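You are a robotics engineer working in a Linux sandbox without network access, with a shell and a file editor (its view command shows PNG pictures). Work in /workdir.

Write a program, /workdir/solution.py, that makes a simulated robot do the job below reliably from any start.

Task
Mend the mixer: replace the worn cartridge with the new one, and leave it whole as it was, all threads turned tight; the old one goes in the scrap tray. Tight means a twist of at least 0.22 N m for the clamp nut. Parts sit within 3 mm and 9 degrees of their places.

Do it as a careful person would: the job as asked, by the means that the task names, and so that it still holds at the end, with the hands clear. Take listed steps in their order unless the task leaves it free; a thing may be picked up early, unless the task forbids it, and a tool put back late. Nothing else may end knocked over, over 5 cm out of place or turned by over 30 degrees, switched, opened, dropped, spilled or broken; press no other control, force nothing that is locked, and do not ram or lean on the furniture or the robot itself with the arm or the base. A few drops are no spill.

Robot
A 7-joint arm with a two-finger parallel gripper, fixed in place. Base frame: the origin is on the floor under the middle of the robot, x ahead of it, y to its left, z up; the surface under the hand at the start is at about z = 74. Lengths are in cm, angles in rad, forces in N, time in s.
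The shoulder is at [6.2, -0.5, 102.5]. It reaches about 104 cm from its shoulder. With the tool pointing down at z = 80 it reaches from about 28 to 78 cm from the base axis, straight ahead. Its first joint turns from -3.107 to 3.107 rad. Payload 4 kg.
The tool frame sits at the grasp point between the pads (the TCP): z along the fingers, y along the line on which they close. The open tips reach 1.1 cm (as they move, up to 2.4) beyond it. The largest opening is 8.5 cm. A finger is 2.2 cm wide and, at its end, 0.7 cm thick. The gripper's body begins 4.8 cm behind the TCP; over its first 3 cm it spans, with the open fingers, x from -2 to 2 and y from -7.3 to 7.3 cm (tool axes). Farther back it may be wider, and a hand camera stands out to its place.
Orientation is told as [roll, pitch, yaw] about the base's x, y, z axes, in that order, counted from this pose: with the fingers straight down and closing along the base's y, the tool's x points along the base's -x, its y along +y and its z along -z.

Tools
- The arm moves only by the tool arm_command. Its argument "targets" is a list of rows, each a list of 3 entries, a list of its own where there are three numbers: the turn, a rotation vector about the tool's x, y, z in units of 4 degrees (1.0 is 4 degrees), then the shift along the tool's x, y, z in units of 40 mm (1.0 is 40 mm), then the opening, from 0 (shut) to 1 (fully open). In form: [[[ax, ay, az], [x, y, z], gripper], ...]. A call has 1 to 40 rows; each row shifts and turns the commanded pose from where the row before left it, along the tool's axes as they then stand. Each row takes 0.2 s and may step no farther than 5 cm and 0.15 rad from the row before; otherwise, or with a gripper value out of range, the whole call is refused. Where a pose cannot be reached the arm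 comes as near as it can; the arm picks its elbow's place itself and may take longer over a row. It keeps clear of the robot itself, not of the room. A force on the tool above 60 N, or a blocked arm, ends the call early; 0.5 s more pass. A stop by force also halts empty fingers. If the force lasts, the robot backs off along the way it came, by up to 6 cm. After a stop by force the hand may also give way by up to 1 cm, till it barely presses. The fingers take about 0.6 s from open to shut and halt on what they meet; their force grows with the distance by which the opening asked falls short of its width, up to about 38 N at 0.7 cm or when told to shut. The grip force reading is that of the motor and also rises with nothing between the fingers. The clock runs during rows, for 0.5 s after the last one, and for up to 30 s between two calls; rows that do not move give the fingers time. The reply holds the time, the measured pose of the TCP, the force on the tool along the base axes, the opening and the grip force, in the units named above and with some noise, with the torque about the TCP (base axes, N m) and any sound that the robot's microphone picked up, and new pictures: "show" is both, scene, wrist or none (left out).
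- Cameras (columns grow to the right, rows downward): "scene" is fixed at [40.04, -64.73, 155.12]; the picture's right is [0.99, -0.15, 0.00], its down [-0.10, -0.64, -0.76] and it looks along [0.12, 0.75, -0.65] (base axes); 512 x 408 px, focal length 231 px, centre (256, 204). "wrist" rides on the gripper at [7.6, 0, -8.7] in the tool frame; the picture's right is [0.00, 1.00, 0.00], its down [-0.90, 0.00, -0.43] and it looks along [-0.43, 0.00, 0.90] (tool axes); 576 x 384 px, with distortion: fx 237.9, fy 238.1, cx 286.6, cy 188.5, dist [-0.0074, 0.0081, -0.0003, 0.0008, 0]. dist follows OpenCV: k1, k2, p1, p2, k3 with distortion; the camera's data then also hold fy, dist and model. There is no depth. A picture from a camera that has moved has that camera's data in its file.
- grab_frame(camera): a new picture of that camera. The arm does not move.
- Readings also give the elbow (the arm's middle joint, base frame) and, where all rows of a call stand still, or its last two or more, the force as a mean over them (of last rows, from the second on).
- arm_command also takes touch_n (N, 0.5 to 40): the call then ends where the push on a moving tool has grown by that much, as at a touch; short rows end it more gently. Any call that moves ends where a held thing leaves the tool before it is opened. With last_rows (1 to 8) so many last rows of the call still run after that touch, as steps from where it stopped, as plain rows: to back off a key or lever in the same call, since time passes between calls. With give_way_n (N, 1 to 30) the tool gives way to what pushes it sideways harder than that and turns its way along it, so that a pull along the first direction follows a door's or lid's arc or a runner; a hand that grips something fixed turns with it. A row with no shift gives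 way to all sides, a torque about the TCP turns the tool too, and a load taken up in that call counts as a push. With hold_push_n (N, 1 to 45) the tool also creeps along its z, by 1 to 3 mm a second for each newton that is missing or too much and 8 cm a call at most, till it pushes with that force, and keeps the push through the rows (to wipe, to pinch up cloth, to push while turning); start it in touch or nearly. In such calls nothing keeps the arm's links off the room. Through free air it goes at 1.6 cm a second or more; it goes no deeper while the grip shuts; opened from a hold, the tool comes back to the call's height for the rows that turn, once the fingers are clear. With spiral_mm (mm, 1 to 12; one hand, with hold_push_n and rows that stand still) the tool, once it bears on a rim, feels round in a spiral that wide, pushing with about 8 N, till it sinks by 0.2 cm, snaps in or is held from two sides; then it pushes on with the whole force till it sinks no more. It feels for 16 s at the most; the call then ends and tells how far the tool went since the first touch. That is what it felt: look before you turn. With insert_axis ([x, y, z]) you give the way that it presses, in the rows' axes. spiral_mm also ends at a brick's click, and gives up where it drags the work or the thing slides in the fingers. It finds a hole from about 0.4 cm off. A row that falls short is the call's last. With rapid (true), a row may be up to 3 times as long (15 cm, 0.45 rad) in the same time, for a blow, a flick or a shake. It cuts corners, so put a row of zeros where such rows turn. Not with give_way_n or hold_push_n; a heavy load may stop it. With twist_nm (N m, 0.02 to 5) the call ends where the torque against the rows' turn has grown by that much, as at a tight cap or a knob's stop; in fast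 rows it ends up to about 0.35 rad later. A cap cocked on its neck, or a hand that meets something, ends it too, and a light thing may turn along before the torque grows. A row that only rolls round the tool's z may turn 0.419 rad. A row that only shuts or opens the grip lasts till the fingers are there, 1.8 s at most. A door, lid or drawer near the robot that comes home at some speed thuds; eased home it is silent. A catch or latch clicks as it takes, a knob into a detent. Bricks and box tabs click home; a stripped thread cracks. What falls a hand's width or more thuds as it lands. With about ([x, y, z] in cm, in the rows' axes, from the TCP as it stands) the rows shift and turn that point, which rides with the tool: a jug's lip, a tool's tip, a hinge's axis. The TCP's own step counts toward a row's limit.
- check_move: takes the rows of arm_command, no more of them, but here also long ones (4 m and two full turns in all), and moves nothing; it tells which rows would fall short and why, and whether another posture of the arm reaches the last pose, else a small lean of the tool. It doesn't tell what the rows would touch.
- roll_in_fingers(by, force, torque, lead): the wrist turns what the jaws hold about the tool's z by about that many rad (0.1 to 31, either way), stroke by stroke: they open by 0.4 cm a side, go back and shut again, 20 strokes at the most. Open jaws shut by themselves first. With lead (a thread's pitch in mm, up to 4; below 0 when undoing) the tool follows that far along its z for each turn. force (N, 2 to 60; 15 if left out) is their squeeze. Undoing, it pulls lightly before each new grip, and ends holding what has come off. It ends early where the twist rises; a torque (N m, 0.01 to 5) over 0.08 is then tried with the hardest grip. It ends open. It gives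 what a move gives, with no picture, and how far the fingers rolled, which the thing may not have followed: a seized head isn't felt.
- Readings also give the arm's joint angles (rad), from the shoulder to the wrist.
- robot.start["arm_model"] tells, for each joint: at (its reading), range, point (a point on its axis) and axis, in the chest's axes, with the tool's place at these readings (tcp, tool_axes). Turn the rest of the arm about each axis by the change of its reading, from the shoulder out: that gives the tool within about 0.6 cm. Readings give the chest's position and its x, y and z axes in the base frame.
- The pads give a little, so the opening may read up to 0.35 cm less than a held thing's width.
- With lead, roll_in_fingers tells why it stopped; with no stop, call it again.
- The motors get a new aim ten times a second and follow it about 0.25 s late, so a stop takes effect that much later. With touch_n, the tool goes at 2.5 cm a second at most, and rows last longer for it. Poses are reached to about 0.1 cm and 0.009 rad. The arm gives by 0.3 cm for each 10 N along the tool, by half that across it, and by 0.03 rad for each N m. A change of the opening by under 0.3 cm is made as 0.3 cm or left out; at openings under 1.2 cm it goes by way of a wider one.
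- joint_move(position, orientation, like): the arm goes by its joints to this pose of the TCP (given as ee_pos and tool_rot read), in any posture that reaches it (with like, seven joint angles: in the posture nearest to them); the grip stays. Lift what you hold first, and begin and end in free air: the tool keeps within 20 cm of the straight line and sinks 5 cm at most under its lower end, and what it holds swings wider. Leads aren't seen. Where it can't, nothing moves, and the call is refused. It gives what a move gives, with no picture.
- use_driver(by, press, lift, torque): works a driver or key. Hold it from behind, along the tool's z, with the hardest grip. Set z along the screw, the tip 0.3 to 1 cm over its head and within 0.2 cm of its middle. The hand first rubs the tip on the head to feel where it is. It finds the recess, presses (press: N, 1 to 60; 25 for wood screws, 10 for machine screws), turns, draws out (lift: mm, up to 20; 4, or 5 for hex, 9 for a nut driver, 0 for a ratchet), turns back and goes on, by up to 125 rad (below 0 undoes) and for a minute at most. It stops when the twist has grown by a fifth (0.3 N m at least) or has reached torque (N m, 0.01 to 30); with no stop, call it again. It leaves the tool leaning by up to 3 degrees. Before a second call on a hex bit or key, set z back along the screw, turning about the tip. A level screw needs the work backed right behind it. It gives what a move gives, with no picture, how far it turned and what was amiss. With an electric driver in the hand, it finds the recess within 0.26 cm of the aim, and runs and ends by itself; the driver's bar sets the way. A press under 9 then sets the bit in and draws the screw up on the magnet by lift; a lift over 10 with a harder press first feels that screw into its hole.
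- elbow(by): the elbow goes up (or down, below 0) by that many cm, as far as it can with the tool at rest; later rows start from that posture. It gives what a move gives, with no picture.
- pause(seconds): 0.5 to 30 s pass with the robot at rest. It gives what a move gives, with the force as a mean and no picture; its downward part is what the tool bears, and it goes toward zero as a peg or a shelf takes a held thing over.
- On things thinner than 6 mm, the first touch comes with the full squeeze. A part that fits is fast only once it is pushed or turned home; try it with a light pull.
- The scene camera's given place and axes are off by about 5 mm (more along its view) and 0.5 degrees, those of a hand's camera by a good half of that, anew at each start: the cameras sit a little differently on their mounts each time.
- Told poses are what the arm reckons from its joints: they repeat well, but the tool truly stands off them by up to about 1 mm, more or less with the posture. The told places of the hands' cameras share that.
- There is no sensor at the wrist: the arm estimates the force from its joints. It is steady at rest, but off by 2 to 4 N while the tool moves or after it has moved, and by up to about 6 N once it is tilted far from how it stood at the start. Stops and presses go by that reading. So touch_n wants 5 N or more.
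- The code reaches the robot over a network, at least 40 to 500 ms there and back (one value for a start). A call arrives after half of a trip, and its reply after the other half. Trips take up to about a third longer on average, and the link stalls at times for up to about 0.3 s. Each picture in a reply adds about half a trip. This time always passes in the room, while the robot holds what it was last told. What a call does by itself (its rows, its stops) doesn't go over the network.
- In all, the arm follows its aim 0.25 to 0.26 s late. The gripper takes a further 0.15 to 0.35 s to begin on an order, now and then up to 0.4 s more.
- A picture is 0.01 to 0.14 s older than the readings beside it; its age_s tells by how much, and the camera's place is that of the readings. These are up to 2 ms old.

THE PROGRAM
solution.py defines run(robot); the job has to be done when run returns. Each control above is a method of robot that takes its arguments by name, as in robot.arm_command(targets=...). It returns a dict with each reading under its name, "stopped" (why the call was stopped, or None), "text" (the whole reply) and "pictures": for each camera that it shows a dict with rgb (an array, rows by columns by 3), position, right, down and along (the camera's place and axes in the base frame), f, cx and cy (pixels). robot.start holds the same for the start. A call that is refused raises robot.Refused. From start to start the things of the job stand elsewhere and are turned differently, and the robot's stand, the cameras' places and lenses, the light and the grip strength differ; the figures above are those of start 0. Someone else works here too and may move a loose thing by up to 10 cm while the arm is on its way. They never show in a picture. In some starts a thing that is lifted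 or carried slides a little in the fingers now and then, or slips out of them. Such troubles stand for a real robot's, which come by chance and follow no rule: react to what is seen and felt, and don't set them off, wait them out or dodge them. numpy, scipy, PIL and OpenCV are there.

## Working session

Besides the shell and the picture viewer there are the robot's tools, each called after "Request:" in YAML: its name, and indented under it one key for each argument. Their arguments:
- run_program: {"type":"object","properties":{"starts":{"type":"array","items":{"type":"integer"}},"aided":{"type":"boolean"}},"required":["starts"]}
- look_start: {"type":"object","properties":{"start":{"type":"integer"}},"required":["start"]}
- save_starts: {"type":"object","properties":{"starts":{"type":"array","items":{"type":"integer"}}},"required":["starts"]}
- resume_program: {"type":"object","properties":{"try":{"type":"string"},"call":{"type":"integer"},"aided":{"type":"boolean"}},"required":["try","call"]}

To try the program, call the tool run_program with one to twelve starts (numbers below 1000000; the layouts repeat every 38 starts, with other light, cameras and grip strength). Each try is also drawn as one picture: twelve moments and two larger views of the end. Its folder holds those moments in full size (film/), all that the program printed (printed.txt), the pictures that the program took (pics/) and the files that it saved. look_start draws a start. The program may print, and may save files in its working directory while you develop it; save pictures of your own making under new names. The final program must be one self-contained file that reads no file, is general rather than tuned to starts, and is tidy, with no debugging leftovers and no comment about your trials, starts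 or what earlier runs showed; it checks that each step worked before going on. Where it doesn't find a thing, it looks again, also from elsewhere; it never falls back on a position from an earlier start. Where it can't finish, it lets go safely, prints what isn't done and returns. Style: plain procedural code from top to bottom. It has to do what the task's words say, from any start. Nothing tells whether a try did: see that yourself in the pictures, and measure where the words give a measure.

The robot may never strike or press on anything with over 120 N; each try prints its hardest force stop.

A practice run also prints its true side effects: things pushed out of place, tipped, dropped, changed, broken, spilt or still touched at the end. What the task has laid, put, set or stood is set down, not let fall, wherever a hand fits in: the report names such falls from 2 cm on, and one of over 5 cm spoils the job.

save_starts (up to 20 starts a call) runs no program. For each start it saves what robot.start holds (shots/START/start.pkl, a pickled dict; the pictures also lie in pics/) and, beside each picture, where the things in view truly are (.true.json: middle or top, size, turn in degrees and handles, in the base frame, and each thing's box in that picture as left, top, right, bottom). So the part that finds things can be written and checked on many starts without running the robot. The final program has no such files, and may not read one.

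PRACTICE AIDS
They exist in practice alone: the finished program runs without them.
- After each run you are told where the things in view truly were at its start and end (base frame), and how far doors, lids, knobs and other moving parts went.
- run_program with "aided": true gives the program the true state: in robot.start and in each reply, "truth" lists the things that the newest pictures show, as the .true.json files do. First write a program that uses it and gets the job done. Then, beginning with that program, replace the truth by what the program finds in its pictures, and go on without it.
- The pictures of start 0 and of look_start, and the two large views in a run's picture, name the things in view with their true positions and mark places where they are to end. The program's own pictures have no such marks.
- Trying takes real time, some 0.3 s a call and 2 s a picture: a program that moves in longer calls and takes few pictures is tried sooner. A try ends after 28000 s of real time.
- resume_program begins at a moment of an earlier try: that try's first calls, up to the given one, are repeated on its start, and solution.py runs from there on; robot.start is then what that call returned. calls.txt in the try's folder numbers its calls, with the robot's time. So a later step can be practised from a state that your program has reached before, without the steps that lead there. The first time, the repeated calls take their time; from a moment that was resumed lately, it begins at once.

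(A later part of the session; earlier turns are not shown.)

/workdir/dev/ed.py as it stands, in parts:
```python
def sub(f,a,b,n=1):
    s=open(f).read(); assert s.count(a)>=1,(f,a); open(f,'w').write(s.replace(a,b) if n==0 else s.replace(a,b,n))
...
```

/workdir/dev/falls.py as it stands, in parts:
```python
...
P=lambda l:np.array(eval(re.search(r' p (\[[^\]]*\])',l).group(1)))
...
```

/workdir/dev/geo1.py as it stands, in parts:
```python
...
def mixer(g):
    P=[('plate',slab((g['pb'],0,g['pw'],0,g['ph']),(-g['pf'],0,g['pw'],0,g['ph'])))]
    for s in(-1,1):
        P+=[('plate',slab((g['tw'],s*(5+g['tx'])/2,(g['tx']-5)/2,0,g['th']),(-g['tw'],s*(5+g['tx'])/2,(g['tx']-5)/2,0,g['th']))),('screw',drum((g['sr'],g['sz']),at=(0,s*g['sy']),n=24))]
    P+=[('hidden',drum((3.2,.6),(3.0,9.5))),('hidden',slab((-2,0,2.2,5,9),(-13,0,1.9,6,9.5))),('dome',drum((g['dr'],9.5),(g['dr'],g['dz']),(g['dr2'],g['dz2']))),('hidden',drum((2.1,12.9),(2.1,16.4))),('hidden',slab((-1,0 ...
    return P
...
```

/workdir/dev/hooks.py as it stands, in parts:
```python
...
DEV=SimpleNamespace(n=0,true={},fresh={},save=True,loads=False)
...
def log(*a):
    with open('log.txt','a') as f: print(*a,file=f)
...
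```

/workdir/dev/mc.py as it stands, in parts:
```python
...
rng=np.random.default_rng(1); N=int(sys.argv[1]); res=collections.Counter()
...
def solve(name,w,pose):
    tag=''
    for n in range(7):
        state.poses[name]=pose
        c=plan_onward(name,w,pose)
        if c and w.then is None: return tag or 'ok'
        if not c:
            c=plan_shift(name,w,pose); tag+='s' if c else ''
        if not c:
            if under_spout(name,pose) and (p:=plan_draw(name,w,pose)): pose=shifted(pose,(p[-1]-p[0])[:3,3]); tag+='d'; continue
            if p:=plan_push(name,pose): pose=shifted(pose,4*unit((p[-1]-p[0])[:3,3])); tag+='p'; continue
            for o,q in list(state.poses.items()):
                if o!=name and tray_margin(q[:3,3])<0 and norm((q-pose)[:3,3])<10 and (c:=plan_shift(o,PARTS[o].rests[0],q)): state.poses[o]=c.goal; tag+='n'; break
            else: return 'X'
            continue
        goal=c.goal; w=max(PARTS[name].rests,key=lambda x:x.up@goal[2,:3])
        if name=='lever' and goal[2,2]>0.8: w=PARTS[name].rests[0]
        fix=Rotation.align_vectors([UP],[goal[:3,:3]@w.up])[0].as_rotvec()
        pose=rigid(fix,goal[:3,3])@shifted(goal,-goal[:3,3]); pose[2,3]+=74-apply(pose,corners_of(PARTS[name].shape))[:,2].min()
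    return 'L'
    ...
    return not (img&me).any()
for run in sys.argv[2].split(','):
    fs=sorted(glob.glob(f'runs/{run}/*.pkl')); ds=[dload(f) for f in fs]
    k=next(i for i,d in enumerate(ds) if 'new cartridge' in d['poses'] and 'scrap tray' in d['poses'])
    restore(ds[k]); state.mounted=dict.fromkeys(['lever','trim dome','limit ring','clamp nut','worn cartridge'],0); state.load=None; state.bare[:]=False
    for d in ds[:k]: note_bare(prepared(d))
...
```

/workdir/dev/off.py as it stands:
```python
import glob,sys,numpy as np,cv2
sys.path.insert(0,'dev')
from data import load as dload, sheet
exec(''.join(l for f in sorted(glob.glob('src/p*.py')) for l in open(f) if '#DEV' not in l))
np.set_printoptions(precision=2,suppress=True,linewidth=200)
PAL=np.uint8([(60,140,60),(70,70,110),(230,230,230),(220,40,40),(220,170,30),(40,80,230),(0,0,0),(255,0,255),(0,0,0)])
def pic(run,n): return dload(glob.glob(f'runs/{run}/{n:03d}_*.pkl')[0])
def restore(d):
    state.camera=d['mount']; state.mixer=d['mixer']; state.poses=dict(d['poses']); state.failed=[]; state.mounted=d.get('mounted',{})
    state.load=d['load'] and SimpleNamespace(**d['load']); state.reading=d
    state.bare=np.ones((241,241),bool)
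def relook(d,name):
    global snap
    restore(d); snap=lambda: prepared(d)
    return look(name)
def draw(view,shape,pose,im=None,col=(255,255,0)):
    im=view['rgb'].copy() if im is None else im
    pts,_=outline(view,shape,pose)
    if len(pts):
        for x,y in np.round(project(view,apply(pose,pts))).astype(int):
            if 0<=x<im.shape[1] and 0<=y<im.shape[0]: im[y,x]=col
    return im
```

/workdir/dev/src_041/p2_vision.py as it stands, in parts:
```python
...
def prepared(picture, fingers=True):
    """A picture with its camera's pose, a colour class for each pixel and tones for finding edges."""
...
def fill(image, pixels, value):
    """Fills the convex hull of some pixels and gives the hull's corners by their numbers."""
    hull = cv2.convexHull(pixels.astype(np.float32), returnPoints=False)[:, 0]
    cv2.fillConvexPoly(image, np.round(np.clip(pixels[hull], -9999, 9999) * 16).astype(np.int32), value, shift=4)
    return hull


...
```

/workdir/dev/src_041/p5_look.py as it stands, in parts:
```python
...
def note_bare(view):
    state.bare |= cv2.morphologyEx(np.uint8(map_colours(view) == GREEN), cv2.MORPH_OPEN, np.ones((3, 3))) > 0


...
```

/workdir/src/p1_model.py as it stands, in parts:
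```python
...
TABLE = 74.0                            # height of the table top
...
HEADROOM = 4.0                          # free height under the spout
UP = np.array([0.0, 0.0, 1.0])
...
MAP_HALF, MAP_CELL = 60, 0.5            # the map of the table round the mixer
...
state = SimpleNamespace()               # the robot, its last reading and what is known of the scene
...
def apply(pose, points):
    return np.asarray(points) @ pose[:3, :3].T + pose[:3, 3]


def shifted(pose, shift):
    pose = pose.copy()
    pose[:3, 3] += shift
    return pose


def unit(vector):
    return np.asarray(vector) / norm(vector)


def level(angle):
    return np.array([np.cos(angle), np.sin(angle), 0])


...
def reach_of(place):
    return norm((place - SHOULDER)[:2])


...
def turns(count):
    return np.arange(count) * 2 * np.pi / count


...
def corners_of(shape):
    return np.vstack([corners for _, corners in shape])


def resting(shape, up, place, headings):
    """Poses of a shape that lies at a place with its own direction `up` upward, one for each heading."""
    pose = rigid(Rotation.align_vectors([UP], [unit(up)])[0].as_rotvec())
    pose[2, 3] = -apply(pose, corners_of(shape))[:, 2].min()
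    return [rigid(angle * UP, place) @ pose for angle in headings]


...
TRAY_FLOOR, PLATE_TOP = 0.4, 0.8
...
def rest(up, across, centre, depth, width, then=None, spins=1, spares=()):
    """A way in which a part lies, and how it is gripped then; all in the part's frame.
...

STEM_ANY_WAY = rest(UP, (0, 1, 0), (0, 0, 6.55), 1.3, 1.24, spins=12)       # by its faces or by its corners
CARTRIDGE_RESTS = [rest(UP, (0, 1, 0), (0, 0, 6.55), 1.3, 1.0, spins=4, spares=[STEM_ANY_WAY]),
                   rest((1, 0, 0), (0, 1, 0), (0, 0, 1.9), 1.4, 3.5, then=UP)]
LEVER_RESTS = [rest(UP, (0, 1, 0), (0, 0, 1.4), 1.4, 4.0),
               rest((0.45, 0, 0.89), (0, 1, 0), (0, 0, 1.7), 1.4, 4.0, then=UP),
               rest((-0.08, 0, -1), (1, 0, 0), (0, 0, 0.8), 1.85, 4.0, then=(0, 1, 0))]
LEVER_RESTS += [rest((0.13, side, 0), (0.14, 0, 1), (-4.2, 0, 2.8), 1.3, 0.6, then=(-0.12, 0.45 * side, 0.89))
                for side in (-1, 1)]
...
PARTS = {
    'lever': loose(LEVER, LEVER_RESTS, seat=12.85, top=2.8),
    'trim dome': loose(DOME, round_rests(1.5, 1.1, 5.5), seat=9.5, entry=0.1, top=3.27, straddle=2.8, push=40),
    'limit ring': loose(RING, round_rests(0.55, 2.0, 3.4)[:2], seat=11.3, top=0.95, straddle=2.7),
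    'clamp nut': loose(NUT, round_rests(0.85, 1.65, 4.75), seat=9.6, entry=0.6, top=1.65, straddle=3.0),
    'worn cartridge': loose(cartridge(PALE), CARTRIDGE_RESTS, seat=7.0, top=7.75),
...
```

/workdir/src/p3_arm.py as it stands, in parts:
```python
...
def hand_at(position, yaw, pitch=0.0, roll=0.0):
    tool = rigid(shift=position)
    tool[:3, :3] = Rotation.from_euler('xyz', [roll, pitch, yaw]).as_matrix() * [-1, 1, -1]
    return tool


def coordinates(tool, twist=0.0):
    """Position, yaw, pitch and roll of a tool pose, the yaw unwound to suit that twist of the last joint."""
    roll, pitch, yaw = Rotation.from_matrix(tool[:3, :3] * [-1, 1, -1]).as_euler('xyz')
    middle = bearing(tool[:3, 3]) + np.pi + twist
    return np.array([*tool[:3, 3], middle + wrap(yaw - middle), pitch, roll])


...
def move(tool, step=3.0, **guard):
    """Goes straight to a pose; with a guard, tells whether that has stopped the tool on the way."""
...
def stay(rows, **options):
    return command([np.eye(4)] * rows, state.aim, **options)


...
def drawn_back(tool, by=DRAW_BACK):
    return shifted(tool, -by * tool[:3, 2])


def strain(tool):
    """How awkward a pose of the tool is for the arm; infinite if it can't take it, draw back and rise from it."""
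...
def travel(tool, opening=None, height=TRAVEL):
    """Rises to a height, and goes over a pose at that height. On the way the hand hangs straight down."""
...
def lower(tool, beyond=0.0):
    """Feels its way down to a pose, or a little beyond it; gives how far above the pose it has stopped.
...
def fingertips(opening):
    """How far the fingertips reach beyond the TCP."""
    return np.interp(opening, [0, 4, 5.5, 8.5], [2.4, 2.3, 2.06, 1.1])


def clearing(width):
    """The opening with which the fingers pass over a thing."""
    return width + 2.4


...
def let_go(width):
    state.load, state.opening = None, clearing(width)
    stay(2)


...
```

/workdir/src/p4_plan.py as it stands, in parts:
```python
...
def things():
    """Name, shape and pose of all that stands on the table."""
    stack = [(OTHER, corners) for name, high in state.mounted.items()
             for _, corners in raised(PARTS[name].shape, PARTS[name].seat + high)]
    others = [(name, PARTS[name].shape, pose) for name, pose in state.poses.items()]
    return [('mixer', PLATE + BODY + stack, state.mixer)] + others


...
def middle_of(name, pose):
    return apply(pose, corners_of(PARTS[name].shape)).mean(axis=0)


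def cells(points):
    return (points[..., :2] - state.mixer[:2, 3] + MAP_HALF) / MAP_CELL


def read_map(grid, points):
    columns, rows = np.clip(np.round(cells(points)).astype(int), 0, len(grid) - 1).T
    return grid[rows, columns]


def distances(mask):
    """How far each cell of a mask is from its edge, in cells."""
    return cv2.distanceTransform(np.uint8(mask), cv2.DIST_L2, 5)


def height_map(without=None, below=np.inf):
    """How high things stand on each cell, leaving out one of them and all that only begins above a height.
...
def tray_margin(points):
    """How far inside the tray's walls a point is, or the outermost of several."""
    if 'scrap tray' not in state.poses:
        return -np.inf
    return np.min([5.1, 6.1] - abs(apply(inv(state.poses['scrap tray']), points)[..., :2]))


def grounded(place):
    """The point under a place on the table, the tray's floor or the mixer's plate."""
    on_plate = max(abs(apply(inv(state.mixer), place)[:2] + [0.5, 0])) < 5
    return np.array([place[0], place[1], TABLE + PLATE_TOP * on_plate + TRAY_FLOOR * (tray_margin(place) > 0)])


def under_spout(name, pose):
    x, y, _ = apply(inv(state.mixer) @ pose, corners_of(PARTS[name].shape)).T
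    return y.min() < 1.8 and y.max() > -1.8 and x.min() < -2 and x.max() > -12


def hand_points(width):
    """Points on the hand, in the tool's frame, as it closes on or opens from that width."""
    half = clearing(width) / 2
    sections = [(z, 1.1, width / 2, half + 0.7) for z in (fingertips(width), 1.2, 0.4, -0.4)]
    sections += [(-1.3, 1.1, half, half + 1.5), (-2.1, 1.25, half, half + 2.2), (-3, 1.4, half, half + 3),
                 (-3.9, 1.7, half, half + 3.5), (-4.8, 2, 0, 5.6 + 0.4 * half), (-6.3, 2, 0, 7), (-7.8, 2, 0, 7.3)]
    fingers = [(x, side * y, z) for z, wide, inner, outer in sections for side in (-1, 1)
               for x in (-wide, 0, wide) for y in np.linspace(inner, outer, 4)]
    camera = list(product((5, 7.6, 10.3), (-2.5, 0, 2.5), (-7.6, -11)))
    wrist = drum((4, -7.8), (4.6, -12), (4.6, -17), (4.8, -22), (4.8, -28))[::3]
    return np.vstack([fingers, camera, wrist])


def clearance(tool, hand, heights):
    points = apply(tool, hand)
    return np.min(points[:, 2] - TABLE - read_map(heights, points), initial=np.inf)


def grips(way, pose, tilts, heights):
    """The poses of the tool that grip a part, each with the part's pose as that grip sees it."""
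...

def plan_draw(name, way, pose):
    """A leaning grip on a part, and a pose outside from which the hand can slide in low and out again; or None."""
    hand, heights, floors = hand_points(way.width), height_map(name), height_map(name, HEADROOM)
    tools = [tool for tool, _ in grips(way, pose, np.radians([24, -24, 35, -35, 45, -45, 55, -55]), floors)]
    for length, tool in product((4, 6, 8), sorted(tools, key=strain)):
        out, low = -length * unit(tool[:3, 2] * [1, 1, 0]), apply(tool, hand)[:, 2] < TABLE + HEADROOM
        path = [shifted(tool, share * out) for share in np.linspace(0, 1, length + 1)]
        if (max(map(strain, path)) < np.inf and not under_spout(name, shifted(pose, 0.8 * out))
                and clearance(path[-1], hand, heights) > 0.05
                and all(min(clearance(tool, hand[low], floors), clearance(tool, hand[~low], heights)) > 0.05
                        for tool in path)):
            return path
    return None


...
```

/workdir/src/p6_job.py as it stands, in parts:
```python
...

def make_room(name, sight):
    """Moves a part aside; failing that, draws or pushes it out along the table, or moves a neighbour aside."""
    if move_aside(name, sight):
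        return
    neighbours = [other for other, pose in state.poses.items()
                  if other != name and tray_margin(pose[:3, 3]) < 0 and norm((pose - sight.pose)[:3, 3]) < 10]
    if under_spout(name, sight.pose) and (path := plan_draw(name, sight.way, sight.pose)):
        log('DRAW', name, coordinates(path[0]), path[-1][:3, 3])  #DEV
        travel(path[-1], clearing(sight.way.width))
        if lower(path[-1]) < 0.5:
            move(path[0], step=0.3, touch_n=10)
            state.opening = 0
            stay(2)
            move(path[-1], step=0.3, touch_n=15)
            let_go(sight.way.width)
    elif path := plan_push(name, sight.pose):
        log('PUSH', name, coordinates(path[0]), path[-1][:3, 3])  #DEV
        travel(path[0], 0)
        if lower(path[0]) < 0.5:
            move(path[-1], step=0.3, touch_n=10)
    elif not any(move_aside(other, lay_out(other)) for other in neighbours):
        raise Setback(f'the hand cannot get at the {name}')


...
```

```bash
cd /workdir && python dev/falls.py | tail -70; cat > dev/mc3.py <<'E'
# offline: a part fallen at random near the mixer or the tray; does the planner get at it?
src=open('dev/mc.py').read().split('for run in sys.argv')[0]; exec(src)
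import matplotlib; matplotlib.use('Agg') if 0 else None
E
cat > dev/mc3.py <<'E'
# offline: a part fallen at random near the mixer or the tray; does the planner get at it?
exec(open('dev/mc.py').read().split('for run in sys.argv')[0])
def free(name,pose):
    img=np.zeros((241,241),np.uint8); P=apply(pose,corners_of(PARTS[name].shape)); top,bot=P[:,2].max(),P[:,2].min()
    for o,shape,q in things():
        for _,c in shape:
            z=apply(q,c)[:,2]
            if o!=name and z.min()<top and z.max()>bot+0.05: fill(img,cells(apply(q,c)),1)
    me=np.zeros_like(img)
    for _,c in PARTS[name].shape: fill(me,cells(apply(pose,c)),1)
    return (img&me).sum()<3
names=globals().get('names',['worn cartridge','new cartridge','clamp nut','limit ring','trim dome','lever'])
for run in sys.argv[2].split(','):
    ds=[dload(f) for f in sorted(glob.glob(f'runs/{run}/*.pkl'))]
    k=next(i for i,d in enumerate(ds) if 'clamp nut' in d['poses'] and 'scrap tray' in d['poses'])
    restore(ds[k]); state.load=None; state.bare[:]=False; state.aim=state.mixer
    for d in ds[:k]: note_bare(prepared(d))
    base=dict(state.poses); order=['new cartridge','clamp nut','limit ring','trim dome','lever']
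    for name in names:
        i=order.index(name) if name in order else 0
        for _ in range(N):
            state.poses={n:p for n,p in base.items() if n not in order[:i]}; state.mounted=dict.fromkeys(order[:i],0)
            rests=PARTS[name].rests; w=rests[1] if 'cart' in name else rests[rng.integers(len(rests))]
            while 1:
                at=state.mixer[:3,3]+rng.uniform(4,13)*level(rng.uniform(0,6.28)); a=rng.uniform(0,6.28)
                pose=resting(PARTS[name].shape,w.up,grounded(at),[a])[0]
                pose=shifted(pose,(at-apply(pose,w.centre))*[1,1,0])
                if free(name,pose) and not (name=='worn cartridge' and tray_margin(at)>0): break
            t=time.time(); r=solve(name,w,pose); res[name,r if r in 'XL' else 'ok']+=1
            if r in 'XL': print(run,r,name,w.up,np.round(apply(inv(state.mixer),at)[:2],1),'axis',(inv(state.mixer)@pose)[:2,2],round(reach_of(pose[:3,3])),'spout',under_spout(name,pose),'tray %.1f'%tray_margin(at),'%.0fs'%(time.time()-t),flush=True)
print(sorted(res.items()))
E
(timeout 560 python dev/mc3.py 4 042_start5027,042_start5038,042_start7005 > /tmp/m1.txt 2>&1 &  timeout 560 python dev/mc3.py 4 042_start5020,042_start5031,042_start5013 > /tmp/m2.txt 2>&1; wait; cat /tmp/m1.txt /tmp/m2.txt)
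```

```text
slipped  lever           h 10.7 moving 0 rel [-9. 15.]    went   2.7 up  0.00 033_start26
slipped  lever           h 11.1 moving 0 rel [-20.   9.]  went   7.0 up  0.00 033_start26
slipped  lever           h 11.7 moving 0 rel [-9. 15.]    went   4.5 up  1.00 033_start5007
slipped  lever           h 13.5 moving 0 rel [-9. 15.]    went   7.1 up  1.00 039_start37
slipped  lever           h 14.4 moving 0 rel [-15.  30.]  went  12.4 up -1.00 042_start7005
slipped  lever           h 14.6 moving 0 rel [-15.  30.]  went  13.6 up -1.00 042_start5031
slipped  lever           h 16.1 moving 0 rel [-0. -0.]    went  -1.0 up  0.00 031_start33
slipped  lever           h 16.1 moving 0 rel [-0.  0.]    went  28.3 up -1.00 031_start16
slipped  lever           h 16.6 moving 0 rel [-0. -0.]    went  -1.0 up  0.00 031_start2
slipped  lever           h 16.9 moving 0 rel [0. 0.]      went  25.9 up  1.00 029_start26
slipped  lever           h 17.5 moving 0 rel [-0. -0.]    went  24.0 up  0.89 031_start12
slipped  limit ring      h  4.4 moving 0 rel [-3. 27.]    went   0.1 up  1.00 019_start21
slipped  limit ring      h  6.8 moving 0 rel [-15. -12.]  went   3.1 up  1.00 027_start34
slipped  limit ring      h  7.3 moving 0 rel [-6. 27.]    went   0.3 up  1.00 031_start33
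slipped  limit ring      h 11.4 moving 0 rel [-12.  15.]  went   0.1 up  1.00 042_start5020
slipped  limit ring      h 13.5 moving 0 rel [-0.  0.]    went  -1.0 up  0.00 031_start12
slipped  limit ring      h 14.0 moving 0 rel [0. 0.]      went  -1.0 up  0.00 031_start5
slipped  limit ring      h 14.3 moving 0 rel [-0. -0.]    went  -1.0 up  0.00 031_start33
slipped  limit ring      h 14.3 moving 0 rel [0. 0.]      went  -1.0 up  0.00 031_start12
slipped  limit ring      h 14.7 moving 0 rel [-0.  0.]    went  -1.0 up  0.00 031_start16
slipped  limit ring      h 14.7 moving 0 rel [ 0. -0.]    went  -1.0 up  0.00 031_start2
slipped  limit ring      h 14.8 moving 0 rel [ 0. -0.]    went  -1.0 up  0.00 031_start18
slipped  new cartridge   h  9.7 moving 0 rel [-20.  24.]  went   4.7 up  1.00 020_start13
slipped  new cartridge   h 12.3 moving 0 rel [  3. -16.]  went   0.2 up  1.00 029_start8
slipped  new cartridge   h 12.6 moving 0 rel [-18.  24.]  went   0.4 up  1.00 031_start12
slipped  new cartridge   h 14.1 moving 0 rel [8. 4.]      went   0.8 up  1.00 031_start33
slipped  new cartridge   h 15.1 moving 0 rel [-14.  -8.]  went   1.0 up  0.00 028_start7
slipped  new cartridge   h 15.2 moving 0 rel [-14.  -6.]  went   2.1 up  0.00 042_start7008
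slipped  new cartridge   h 15.5 moving 0 rel [-27. -24.]  went   0.4 up  1.00 028_start10
slipped  new cartridge   h 15.8 moving 0 rel [ 0. -0.]    went  -1.0 up  0.00 031_start18
slipped  new cartridge   h 15.8 moving 0 rel [ 0. -0.]    went  -1.0 up  0.00 031_start12
slipped  new cartridge   h 16.0 moving 0 rel [ 0. -0.]    went  -1.0 up  0.00 031_start2
slipped  new cartridge   h 16.0 moving 0 rel [-10.  -4.]  went   1.9 up  0.00 033_start5004
slipped  new cartridge   h 16.4 moving 0 rel [ 0. -0.]    went  -1.0 up  0.00 031_start33
slipped  new cartridge   h 17.1 moving 0 rel [-3. 15.]    went   0.1 up  1.00 020_start10
slipped  trim dome       h  3.3 moving 0 rel [ -6. -27.]  went   1.8 up  1.00 029_start8
slipped  trim dome       h  7.2 moving 0 rel [-18.  -9.]  went   0.0 up  1.00 029_start1
slipped  trim dome       h  9.8 moving 0 rel [-15. -12.]  went   1.6 up  1.00 039_start37
slipped  trim dome       h 11.4 moving 0 rel [0. 0.]      went  -1.0 up  0.00 031_start5
slipped  trim dome       h 11.5 moving 0 rel [0. 0.]      went  -1.0 up  0.00 031_start18
slipped  trim dome       h 11.9 moving 0 rel [ 0. 19.]    went   1.9 up  1.00 042_start7011
slipped  trim dome       h 12.8 moving 0 rel [0. 0.]      went  -1.0 up  0.00 031_start12
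slipped  trim dome       h 12.8 moving 0 rel [ 0. -0.]    went  -1.0 up  0.00 031_start33
slipped  trim dome       h 12.9 moving 0 rel [ 0. -0.]    went  -1.0 up  0.00 031_start18
slipped  trim dome       h 12.9 moving 0 rel [-0.  0.]    went  -1.0 up  0.00 031_start16
slipped  trim dome       h 13.0 moving 0 rel [0. 0.]      went  -1.0 up  0.00 031_start16
slipped  trim dome       h 13.0 moving 0 rel [0. 0.]      went  -1.0 up  0.00 031_start33
slipped  trim dome       h 13.7 moving 0 rel [-0.  0.]    went  -1.0 up  0.00 031_start2
slipped  trim dome       h 14.9 moving 0 rel [-24.  -3.]  went   8.2 up -1.00 039_start5038
slipped  worn cartridge  h 14.7 moving 0 rel [0. 0.]      went  -1.0 up  0.00 031_start16
slipped  worn cartridge  h 14.9 moving 0 rel [0. 0.]      went  -1.0 up  0.00 031_start2
slipped  worn cartridge  h 15.4 moving 0 rel [-0. -0.]    went  -1.0 up  0.00 031_start33
slipped  worn cartridge  h 16.1 moving 0 rel [-0.  0.]    went  -1.0 up  0.00 031_start18
slipped  lever           h  4.5 moving 1 rel [-22.  24.]  went   3.1 up -1.00 042_start7005
slipped  lever           h 17.0 moving 1 rel [-5. 13.]    went  -1.0 up  0.00 021_start24
slipped  lever           h 17.0 moving 1 rel [-10.   7.]  went   6.4 up -1.00 033_start26
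slipped  lever           h 17.1 moving 1 rel [-10.  15.]  went   4.7 up  0.00 018_start3
slipped  limit ring      h 17.0 moving 1 rel [-11.  -3.]  went   3.7 up  1.00 031_start12
slipped  limit ring      h 17.0 moving 1 rel [-20. -20.]  went   3.7 up  1.00 039_start5028
slipped  limit ring      h 17.0 moving 1 rel [-14.   3.]  went   4.3 up  1.00 033_start64
slipped  limit ring      h 17.0 moving 1 rel [ 0. 20.]    went   5.2 up  1.00 021_start18
slipped  limit ring      h 17.0 moving 1 rel [-15. -12.]  went   2.6 up  1.00 027_start32
slipped  limit ring      h 17.0 moving 1 rel [-4. 20.]    went   4.6 up  1.00 040_start6003
slipped  limit ring      h 17.1 moving 1 rel [-1.  5.]    went   3.6 up  1.00 040_start37
slipped  new cartridge   h 17.3 moving 1 rel [ -4. -13.]  went   5.8 up  1.00 039_start5042
slipped  trim dome       h 17.0 moving 1 rel [-7. -5.]    went  -1.0 up  0.00 018_start1
slipped  trim dome       h 17.1 moving 1 rel [-22.  -9.]  went  -1.0 up  0.00 039_start5038
slipped  worn cartridge  h 16.6 moving 1 rel [  6. -10.]  went   6.7 up  0.00 042_start5027
slipped  worn cartridge  h 17.0 moving 1 rel [ -0. -13.]  went   1.4 up  0.00 038_start5042
slipped  worn cartridge  h 17.0 moving 1 rel [ -3. -19.]  went   5.2 up  1.00 031_start12
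042_start5027 L worn cartridge [1. 0. 0.] [-4.8 11.6] axis [ 0.89 -0.46] 57 spout False tray -20.8 0s
042_start5027 L worn cartridge [1. 0. 0.] [-9.7  6.2] axis [0.95 0.31] 49 spout False tray -17.6 1s
042_start5027 L worn cartridge [1. 0. 0.] [-8.3 -7.2] axis [-0.87  0.5 ] 50 spout False tray -6.4 0s
042_start5027 L worn cartridge [1. 0. 0.] [-0.6  9.3] axis [-0.54  0.84] 61 spout False tray -17.1 0s
042_start5027 X new cartridge [1. 0. 0.] [-8.6 -0.6] axis [-0.02  1.  ] 49 spout True tray -11.0 0s
042_start5027 X new cartridge [1. 0. 0.] [ 5.4 -9. ] axis [ 0.2  -0.98] 62 spout False tray 2.1 0s
042_start5027 X clamp nut [0. 0. 1.] [7.6 0.3] axis [-0.  0.] 65 spout False tray -5.7 0s
042_start5027 X limit ring [1. 0. 0.] [-3.3 -3.7] axis [ 0.73 -0.68] 54 spout False tray -6.1 0s
042_start5027 X limit ring [1. 0. 0.] [ 3.6 -9. ] axis [ 0.55 -0.84] 60 spout False tray 1.4 0s
042_start5027 X lever [ 0.13 -0.99  0.  ] [-10.1  -1.4] axis [-0.88 -0.48] 50 spout True tray -10.8 0s
042_start5027 X lever [0.13 0.99 0.  ] [ 7.  -2.7] axis [ 0.91 -0.42] 65 spout False tray -3.0 0s
042_start5038 L worn cartridge [1. 0. 0.] [-6.3  7.4] axis [-0.06  1.  ] 65 spout False tray -32.3 0s
042_start5038 L worn cartridge [1. 0. 0.] [-2.2  9.2] axis [-0.2   0.98] 70 spout False tray -34.0 1s
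042_start5038 X worn cartridge [1. 0. 0.] [9.3 2. ] axis [-0.39 -0.92] 80 spout False tray -26.8 0s
042_start5038 X worn cartridge [1. 0. 0.] [ 7.1 10.3] axis [1.   0.06] 77 spout False tray -35.2 0s
042_start5038 X new cartridge [1. 0. 0.] [12.1 -3.7] axis [-0.28  0.96] 80 spout False tray -21.2 0s
042_start5038 X new cartridge [1. 0. 0.] [ 9. -2.] axis [ 0.96 -0.26] 76 spout False tray -22.9 0s
042_start5038 X clamp nut [0. 0. 1.] [12.9  0.2] axis [ 0. -0.] 81 spout False tray -25.0 0s
042_start5038 X limit ring [0. 0. 1.] [-8.6  1.2] axis [ 0. -0.] 61 spout True tray -26.1 0s
042_start5038 X limit ring [1. 0. 0.] [-12.2  -1.1] axis [ 0.33 -0.95] 57 spout True tray -23.8 0s
042_start5038 X trim dome [0. 0. 1.] [8.3 1.9] axis [ 0. -0.] 77 spout False tray -26.8 0s
042_start5038 X trim dome [1. 0. 0.] [2.9 9.6] axis [ 0.6 -0.8] 75 spout False tray -34.5 0s
042_start5038 X lever [0. 0. 1.] [12.1 -3.1] axis [ 0. -0.] 80 spout False tray -21.8 0s
042_start5038 X lever [0.13 0.99 0.  ] [ 7.1 -1.2] axis [ 0.81 -0.59] 77 spout False tray -23.6 0s
042_start7005 L worn cartridge [1. 0. 0.] [11.3  3.6] axis [0.42 0.91] 67 spout False tray -15.2 0s
042_start7005 L worn cartridge [1. 0. 0.] [ 3.9 11.2] axis [-0.8 -0.6] 63 spout False tray -17.6 0s
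042_start7005 L worn cartridge [1. 0. 0.] [6.2 6.7] axis [0.22 0.98] 62 spout False tray -13.3 0s
042_start7005 L worn cartridge [1. 0. 0.] [12.3  0.1] axis [-0.53 -0.85] 70 spout False tray -13.8 0s
042_start7005 X clamp nut [0. 0. 1.] [ -1.3 -11.9] axis [ 0. -0.] 57 spout False tray -3.0 0s
042_start7005 X trim dome [0. 0. 1.] [-5.3  4.8] axis [ 0. -0.] 51 spout False tray -18.4 0s
042_start7005 X lever [-0.08  0.   -1.  ] [-8.2  3. ] axis [-0.07 -0.04] 48 spout True tray -18.9 0s
[(('clamp nut', 'X'), 3), (('clamp nut', 'ok'), 9), (('lever', 'X'), 5), (('lever', 'ok'), 7), (('limit ring', 'X'), 4), (('limit ring', 'ok'), 8), (('new cartridge', 'X'), 4), (('new cartridge', 'ok'), 8), (('trim dome', 'X'), 3), (('trim dome', 'ok'), 9), (('worn cartridge', 'L'), 10), (('worn cartridge', 'X'), 2)]
042_start5020 X worn cartridge [1. 0. 0.] [ 8.2 -2.7] axis [-0.62 -0.78] 66 spout False tray -7.7 0s
042_start5020 L worn cartridge [1. 0. 0.] [-4.7 11.6] axis [ 0.88 -0.47] 53 spout False tray -21.3 0s
042_start5020 L worn cartridge [1. 0. 0.] [-9.6  6.2] axis [0.95 0.3 ] 46 spout False tray -15.7 1s
042_start5020 L worn cartridge [1. 0. 0.] [-8.4 -7.1] axis [-0.87  0.5 ] 50 spout False tray -10.7 1s
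042_start5020 X new cartridge [1. 0. 0.] [-8.6 -0.5] axis [-0.01  1.  ] 48 spout True tray -11.2 0s
042_start5020 X limit ring [1. 0. 0.] [-3.3 -3.7] axis [ 0.73 -0.69] 53 spout False tray -6.1 0s
042_start5020 X limit ring [1. 0. 0.] [-3.7  3.6] axis [ 0.88 -0.48] 53 spout False tray -13.4 0s
042_start5020 X lever [0. 0. 1.] [4.  4.4] axis [-0. -0.] 61 spout False tray -14.5 0s
042_start5031 L worn cartridge [1. 0. 0.] [ 3.7 11.9] axis [-1.    0.08] 69 spout False tray -23.6 0s
042_start5031 L worn cartridge [1. 0. 0.] [-6.9  8.3] axis [0.63 0.78] 54 spout False tray -13.0 0s
042_start5031 L worn cartridge [1. 0. 0.] [-6.3  7.3] axis [-0.07  1.  ] 56 spout False tray -12.9 0s
042_start5031 L worn cartridge [1. 0. 0.] [-2.2  9.2] axis [-0.2   0.98] 61 spout False tray -17.2 0s
042_start5031 X new cartridge [1. 0. 0.] [9.3 2. ] axis [-0.39 -0.92] 72 spout False tray -21.9 0s
042_start5031 X new cartridge [1. 0. 0.] [ 9.  -1.9] axis [ 0.97 -0.26] 69 spout False tray -19.2 0s
042_start5031 X clamp nut [1. 0. 0.] [-3.9 -4. ] axis [-0.33 -0.95] 58 spout False tray -7.8 0s
042_start5031 X trim dome [1. 0. 0.] [11.2 -1.5] axis [-0.32 -0.95] 73 spout False tray -21.2 0s
042_start5013 X worn cartridge [1. 0. 0.] [12.3  0.1] axis [-0.53 -0.85] 80 spout False tray -23.2 0s
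042_start5013 L worn cartridge [1. 0. 0.] [-8.2  6.5] axis [ 0.23 -0.97] 58 spout True tray -19.6 1s
042_start5013 L worn cartridge [1. 0. 0.] [-1.1 12.6] axis [0.23 0.97] 65 spout False tray -28.4 0s
042_start5013 L worn cartridge [1. 0. 0.] [  0.9 -12.6] axis [0.26 0.97] 69 spout False tray -6.7 0s
042_start5013 L new cartridge [1. 0. 0.] [7.9 8.9] axis [-0.25  0.97] 75 spout False tray -29.0 1s
042_start5013 X limit ring [1. 0. 0.] [ 2.1 -8.9] axis [1.   0.01] 69 spout False tray -10.6 0s
042_start5013 X trim dome [-0. -0. -1.] [-5.3  4.8] axis [0. 0.] 61 spout False tray -19.4 0s
042_start5013 X lever [0.13 0.99 0.  ] [10.4 -3.4] axis [ 0.96 -0.28] 75 spout False tray -19.2 0s
042_start5013 L lever [0. 0. 1.] [-6.6  7.3] axis [-0. -0.] 60 spout False tray -21.1 1s
042_start5013 X lever [-0.08  0.   -1.  ] [10.3 -5.6] axis [ 0.07 -0.03] 77 spout False tray -17.2 0s
042_start5013 X lever [0.13 0.99 0.  ] [7.9 0.2] axis [ 0.93 -0.36] 73 spout False tray -21.3 0s
[(('clamp nut', 'X'), 1), (('clamp nut', 'ok'), 11), (('lever', 'L'), 1), (('lever', 'X'), 4), (('lever', 'ok'), 7), (('limit ring', 'X'), 3), (('limit ring', 'ok'), 9), (('new cartridge', 'L'), 1), (('new cartridge', 'X'), 3), (('new cartridge', 'ok'), 8), (('trim dome', 'X'), 2), (('trim dome', 'ok'), 10), (('worn cartridge', 'L'), 10), (('worn cartridge', 'X'), 2)]
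```

```bash
cd /workdir && cp -r src dev/src_042 && cat dev/ed.py && python - <<'E'
exec(open('dev/ed.py').read())
sub(p1,'''STEM_ANY_WAY = rest(UP, (0, 1, 0), (0, 0, 6.55), 1.3, 1.24, spins=12)       # by its faces or by its corners
CARTRIDGE_RESTS = [rest(UP, (0, 1, 0), (0, 0, 6.55), 1.3, 1.0, spins=4, spares=[STEM_ANY_WAY]),
                   rest((1, 0, 0), (0, 1, 0), (0, 0, 1.9), 1.4, 3.5, then=UP)]
LEVER_RESTS = [rest(UP, (0, 1, 0), (0, 0, 1.4), 1.4, 4.0),
               rest((0.45, 0, 0.89), (0, 1, 0), (0, 0, 1.7), 1.4, 4.0, then=UP),
               rest((-0.08, 0, -1), (1, 0, 0), (0, 0, 0.8), 1.85, 4.0, then=(0, 1, 0))]
''','''STANDING_STEM = rest(UP, (0, 1, 0), (0, 0, 6.55), 1.3, 1.24, spins=12)      # by its faces or by its corners
LYING_STEM = rest((1, 0, 0), (0, 1, 0), (0, 0, 6.8), 1.3, 1.24)
HANDLE = rest(UP, (0, 1, 0), (-5, 0, 2.5), 1.7, 2.45)
CARTRIDGE_RESTS = [rest(UP, (0, 1, 0), (0, 0, 6.55), 1.3, 1.0, spins=4, spares=[STANDING_STEM]),
                   rest((1, 0, 0), (0, 1, 0), (0, 0, 1.9), 1.4, 3.5, then=UP, spares=[LYING_STEM])]
LEVER_RESTS = [rest(UP, (0, 1, 0), (0, 0, 1.4), 1.4, 4.0, spares=[HANDLE]),
               rest((0.45, 0, 0.89), (0, 1, 0), (0, 0, 1.7), 1.4, 4.0, then=UP, spares=[HANDLE]),
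               rest((-0.08, 0, -1), (1, 0, 0), (0, 0, 0.8), 1.85, 4.0, then=(0, 1, 0), spares=[HANDLE])]
''')
s=open('dev/mc.py').read()
s=s.replace("if c and w.then is None: return tag or 'ok'","if c and (w.then is None or name=='worn cartridge'): return tag or 'ok'")
open('dev/mc.py','w').write(s)
s=open('dev/mc3.py').read()
s=s.replace("if free(name,pose) and not","if free(name,pose) and read_map(unknown,apply(pose,corners_of(PARTS[name].shape))).max()==0 and not")
s=s.replace("    base=dict(state.poses);","    unknown=np.uint8(height_map()>0); known=np.zeros_like(unknown)\n    for _,sh,q in things():\n        for _,c in sh: fill(known,cells(apply(q,c)),1)\n    unknown[cv2.dilate(known,np.ones((9,9)))>0]=0; state.bare|=(unknown==0)\n    base=dict(state.poses);")
s=s.replace("            if r in 'XL': print(","""            if r in 'XL':
                state.poses[name]=pose; im=cv2.applyColorMap(np.uint8(np.sqrt(height_map(name)/27)*255),cv2.COLORMAP_VIRIDIS)
                for _,c in PARTS[name].shape: fill(im,cells(apply(pose,c)),(0,0,255))
                im=cv2.resize(im[75:166,75:166][::-1],None,fx=2.5,fy=2.5,interpolation=cv2.INTER_NEAREST); cv2.putText(im,f'{r} {name[:9]} {w.up[2]:.1f} r{reach_of(at):.0f}',(3,12),0,0.45,(255,255,255)); ims.append(im)
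            if r in 'XL': print(""")
s=s.replace("names=globals()","ims=[]; names=globals()")
s+="""import os
while len(ims)%6: ims.append(0*ims[0])
if ims: cv2.imwrite(os.environ.get('OUT','/tmp/x.png'),np.vstack([np.hstack(ims[i:i+6]) for i in range(0,len(ims),6)]))
"""
open('dev/mc3.py','w').write(s)
E
cat > dev/mc3.sh <<'E'
export OMP_NUM_THREADS=1 OPENBLAS_NUM_THREADS=1
(OUT=/tmp/x1.png timeout 570 python dev/mc3.py $1 042_start5027,042_start5038,042_start7005 > /tmp/m1.txt 2>&1 &  OUT=/tmp/x2.png timeout 570 python dev/mc3.py $1 042_start5020,042_start5031,042_start5013 "rng=np.random.default_rng(7)" > /tmp/m2.txt 2>&1; wait; tail -qn 1 /tmp/m1.txt /tmp/m2.txt; cat /tmp/m1.txt /tmp/m2.txt | grep -c "^042")
python -c "
import cv2,numpy as np
cv2.imwrite('/tmp/x.png',np.vstack([cv2.imread('/tmp/x1.png'),cv2.imread('/tmp/x2.png')]))"
E
time bash dev/mc3.sh 5
```

```text
def sub(f,a,b,n=1):
    s=open(f).read(); assert s.count(a)>=1,(f,a); open(f,'w').write(s.replace(a,b) if n==0 else s.replace(a,b,n))
p1,p2,p3,p4,p5,p6=['src/'+x for x in('p1_model.py','p2_vision.py','p3_arm.py','p4_plan.py','p5_look.py','p6_job.py')]
[(('clamp nut', 'X'), 2), (('clamp nut', 'ok'), 13), (('lever', 'X'), 3), (('lever', 'ok'), 12), (('limit ring', 'X'), 4), (('limit ring', 'ok'), 11), (('new cartridge', 'ok'), 15), (('trim dome', 'X'), 1), (('trim dome', 'ok'), 14), (('worn cartridge', 'X'), 5), (('worn cartridge', 'ok'), 10)]
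[(('clamp nut', 'X'), 4), (('clamp nut', 'ok'), 11), (('lever', 'X'), 3), (('lever', 'ok'), 12), (('limit ring', 'X'), 3), (('limit ring', 'ok'), 12), (('new cartridge', 'X'), 2), (('new cartridge', 'ok'), 13), (('trim dome', 'X'), 1), (('trim dome', 'ok'), 14), (('worn cartridge', 'X'), 2), (('worn cartridge', 'ok'), 13)]
30
real	0m55.002s
user	1m45.458s
sys	0m0.834s
```

View /tmp/x.png

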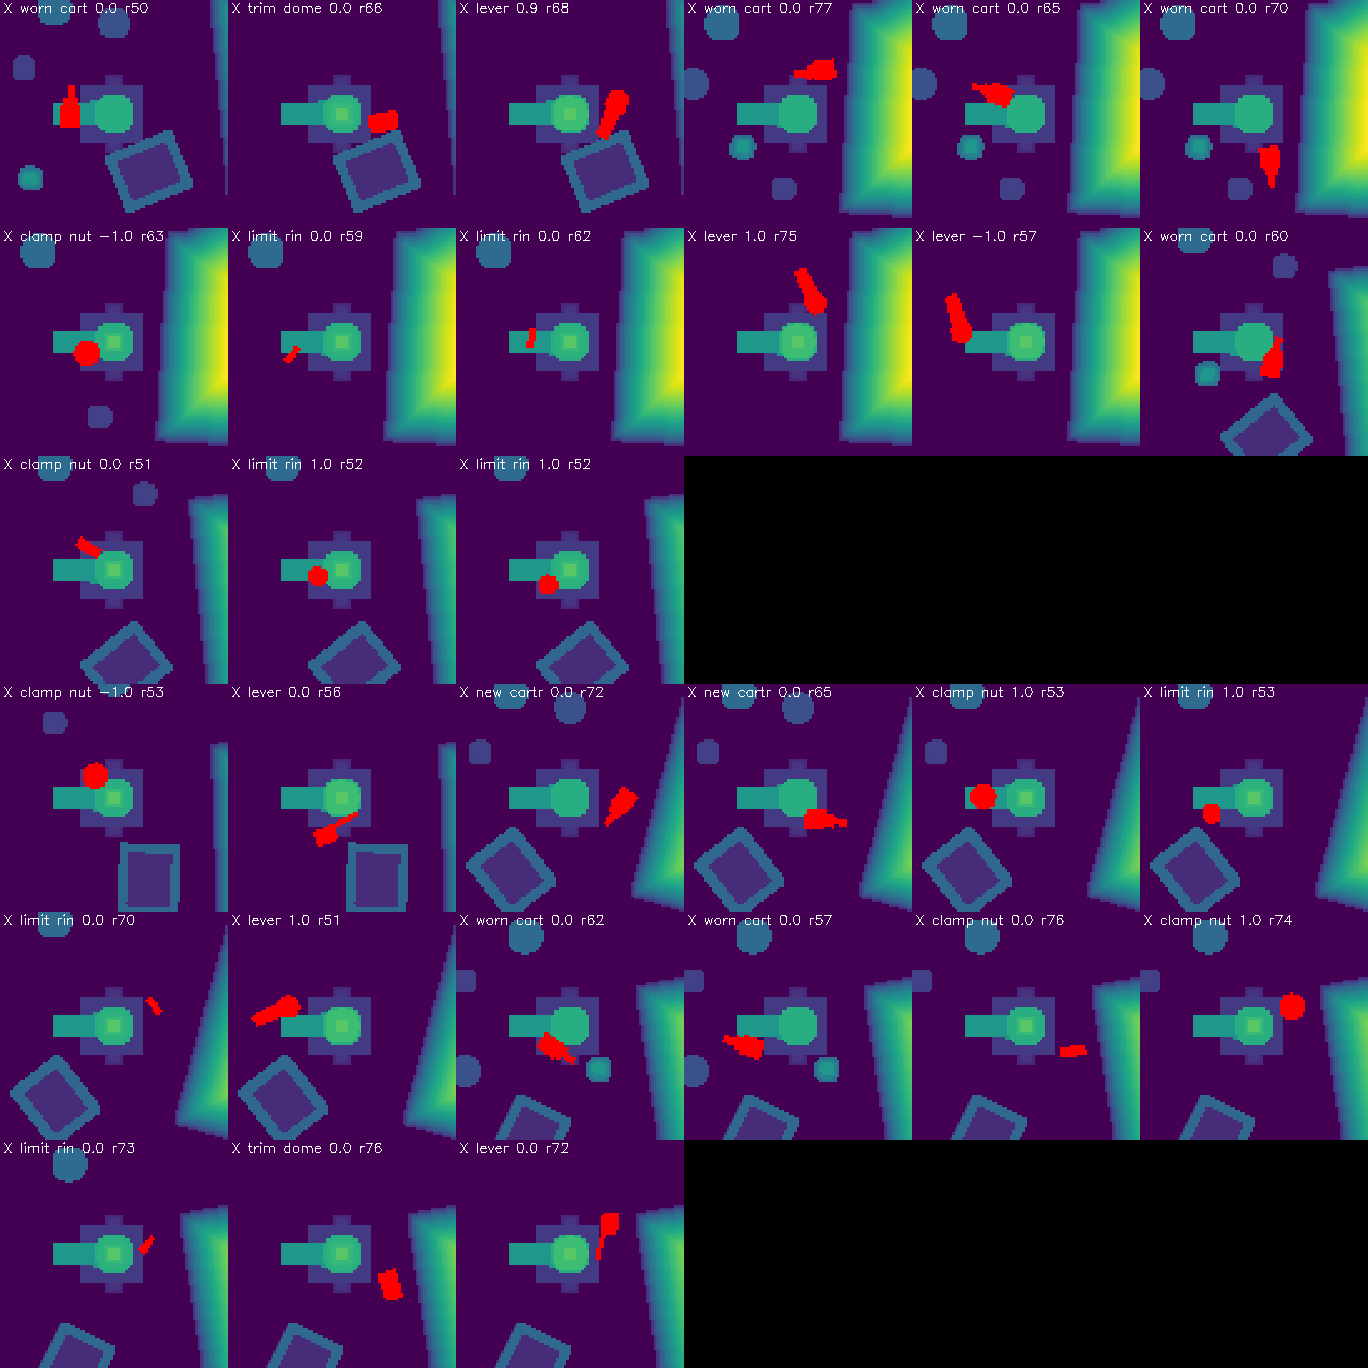

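```bash
cd /workdir && python - <<'E'
exec(open('dev/ed.py').read())
s=open(p4).read()
i=s.index('def plan_draw')
s=s[:i]+'''def can_slide(path, hand, heights, floors):
    """Whether the hand can come down at the start of a path and slide along it, if need be under the spout."""
    low = apply(path[0], hand)[:, 2] < TABLE + HEADROOM
    return (clearance(path[0], hand, heights) > 0.05 and all(strain(tool) < np.inf for tool in path)
            and all(min(clearance(tool, hand[low], floors), clearance(tool, hand[~low], heights)) > 0.05
                    for tool in path))


def plan_draw(name, way, pose):
    """The path on which the leaning hand slides in to a part under the spout, to draw it out; or None."""
    if not under_spout(name, pose):
        return None
    hand, heights, floors = hand_points(way.width), height_map(name), height_map(name, HEADROOM)
    tools = [tool for tool, _ in grips(way, pose, np.radians([24, -24, 35, -35, 45, -45, 55, -55]), floors)]
    for length, tool in product((4, 6, 8), sorted(tools, key=strain)):
        out = -length * unit(tool[:3, 2] * [1, 1, 0])
        path = [shifted(tool, share * out) for share in np.linspace(1, 0, length + 1)]
        if not under_spout(name, shifted(pose, 0.8 * out)) and can_slide(path, hand, heights, floors):
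            return path
    return None


def plan_push(name, pose):
    """The path on which the shut fingers push a part toward more room and easier reach, or None."""
    points, hand = apply(pose, corners_of(PARTS[name].shape)), hand_points(0)
    heights, floors = height_map(name), height_map(name, HEADROOM)
    middle, room = points.mean(axis=0), distances(TABLE + heights < points[:, 2].min() + 0.3) * MAP_CELL
    ways = sorted(map(level, turns(12)),
                  key=lambda way: max(reach_of(middle + 5 * way), 64) - read_map(room, points + 5 * way).mean())
    for way, depth, over in product(ways[:8], (5, 2), (0.5, PLATE_TOP + 0.5)):
        behind = middle - (max((middle - points) @ way) + 2) * way
        for tilt, yaw in product((0, 0.35, -0.35, 0.8, -0.8), turns(12)):
            tool = drawn_back(hand_at([*behind[:2], TABLE + over + abs(tilt) / 2], yaw, tilt), fingertips(0))
            path = [shifted(tool, along * way) for along in range(depth + 3)]
            if can_slide(path, hand, heights, floors):
                return path
    return None


'''
open(p4,'w').write(s)
sub(p4,'''    half = clearing(width) / 2
''','''    half = clearing(width) / 2 if width else 0
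''')
sub(p4,'as it closes on or opens from that width."""','as it closes on or opens from that width, or stays shut."""')
s=open(p6).read()
i=s.index('    if under_spout(name, sight.pose) and (path'); j=s.index('    elif not any(move_aside')
s=s[:i]+'''    if path := plan_draw(name, sight.way, sight.pose):
        log('DRAW', name, coordinates(path[0]), path[-1][:3, 3])  #DEV
        slide(path, clearing(sight.way.width))
        let_go(sight.way.width)
    elif path := plan_push(name, sight.pose):
        log('PUSH', name, coordinates(path[0]), path[-1][:3, 3])  #DEV
        slide(path, 0)
'''+s[j:]
s=s.replace('''def make_room(''','''def slide(path, opening):
    """Comes down at the start of a path, slides gently to its end, and comes back with the fingers shut."""
    travel(path[0], opening)
    if lower(path[0]) < 0.5:
        move(path[-1], step=0.3, touch_n=10)
        state.opening = 0
        stay(2)
        move(path[0], step=0.3, touch_n=15)


def make_room(''')
open(p6,'w').write(s)
s=open('dev/mc.py').read()
s=s.replace("pose=shifted(pose,(p[-1]-p[0])[:3,3]); tag+='d'","pose=shifted(pose,(p[0]-p[-1])[:3,3]); tag+='d'")
s=s.replace("pose=shifted(pose,4*unit((p[-1]-p[0])[:3,3])); tag+='p'; continue","""
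                d=unit((p[-1]-p[0])[:3,3])/2; tag+='p'
                for _ in range(2*len(p)-5):
                    if free(name,shifted(pose,d)): pose=shifted(pose,d)
                pose[2,3]+=grounded(middle_of(name,pose))[2]-apply(pose,corners_of(PARTS[name].shape))[:,2].min()
                continue""")
open('dev/mc.py','w').write(s)
E
grep -n "slide" src/*.py | head -30; time bash dev/mc3.sh 5
```

```text
src/p2_vision.py:132:def nearest_edges(view, pixels, normals, reach, slide):
src/p2_vision.py:135:    With `slide`, the outline as a whole is first slid by up to so many pixels to where it fits best.
src/p2_vision.py:137:    if slide:
src/p2_vision.py:138:        shifts = np.mgrid[-slide:slide + 1, -slide:slide + 1].reshape(2, -1).T
src/p2_vision.py:151:def fit(views, shape, pose, spread, slide=0, calibrate=False):
src/p2_vision.py:177:                found.append((view, points, normals, *nearest_edges(view, pixels, normals, reach, slide)))
src/p2_vision.py:182:        step, weights, slide = 0 * guess, clearness / 4, 0
src/p4_plan.py:187:def can_slide(path, hand, heights, floors):
src/p4_plan.py:188:    """Whether the hand can come down at the start of a path and slide along it, if need be under the spout."""
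src/p4_plan.py:196:    """The path on which the leaning hand slides in to a part under the spout, to draw it out; or None."""
src/p4_plan.py:204:        if not under_spout(name, shifted(pose, 0.8 * out)) and can_slide(path, hand, heights, floors):
src/p4_plan.py:221:            if can_slide(path, hand, heights, floors):
src/p5_look.py:59:        share, pose = fit(views, part.shape, pose, ON_TABLE, slide=9 * under_spout(name, pose))
src/p5_look.py:122:    _, pose = fit(views, shape, state.mixer, ON_TABLE, slide=7, calibrate=True)
src/p6_job.py:177:def slide(path, opening):
src/p6_job.py:178:    """Comes down at the start of a path, slides gently to its end, and comes back with the fingers shut."""
src/p6_job.py:195:        slide(path, clearing(sight.way.width))
src/p6_job.py:199:        slide(path, 0)
[(('clamp nut', 'L'), 1), (('clamp nut', 'X'), 1), (('clamp nut', 'ok'), 13), (('lever', 'L'), 2), (('lever', 'ok'), 13), (('limit ring', 'X'), 3), (('limit ring', 'ok'), 12), (('new cartridge', 'ok'), 15), (('trim dome', 'L'), 1), (('trim dome', 'ok'), 14), (('worn cartridge', 'L'), 3), (('worn cartridge', 'ok'), 12)]
[(('clamp nut', 'L'), 2), (('clamp nut', 'ok'), 13), (('lever', 'L'), 2), (('lever', 'ok'), 13), (('limit ring', 'X'), 1), (('limit ring', 'ok'), 14), (('new cartridge', 'ok'), 15), (('trim dome', 'ok'), 15), (('worn cartridge', 'L'), 1), (('worn cartridge', 'ok'), 14)]
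17
real	1m8.240s
user	2m12.704s
sys	0m0.945s
```

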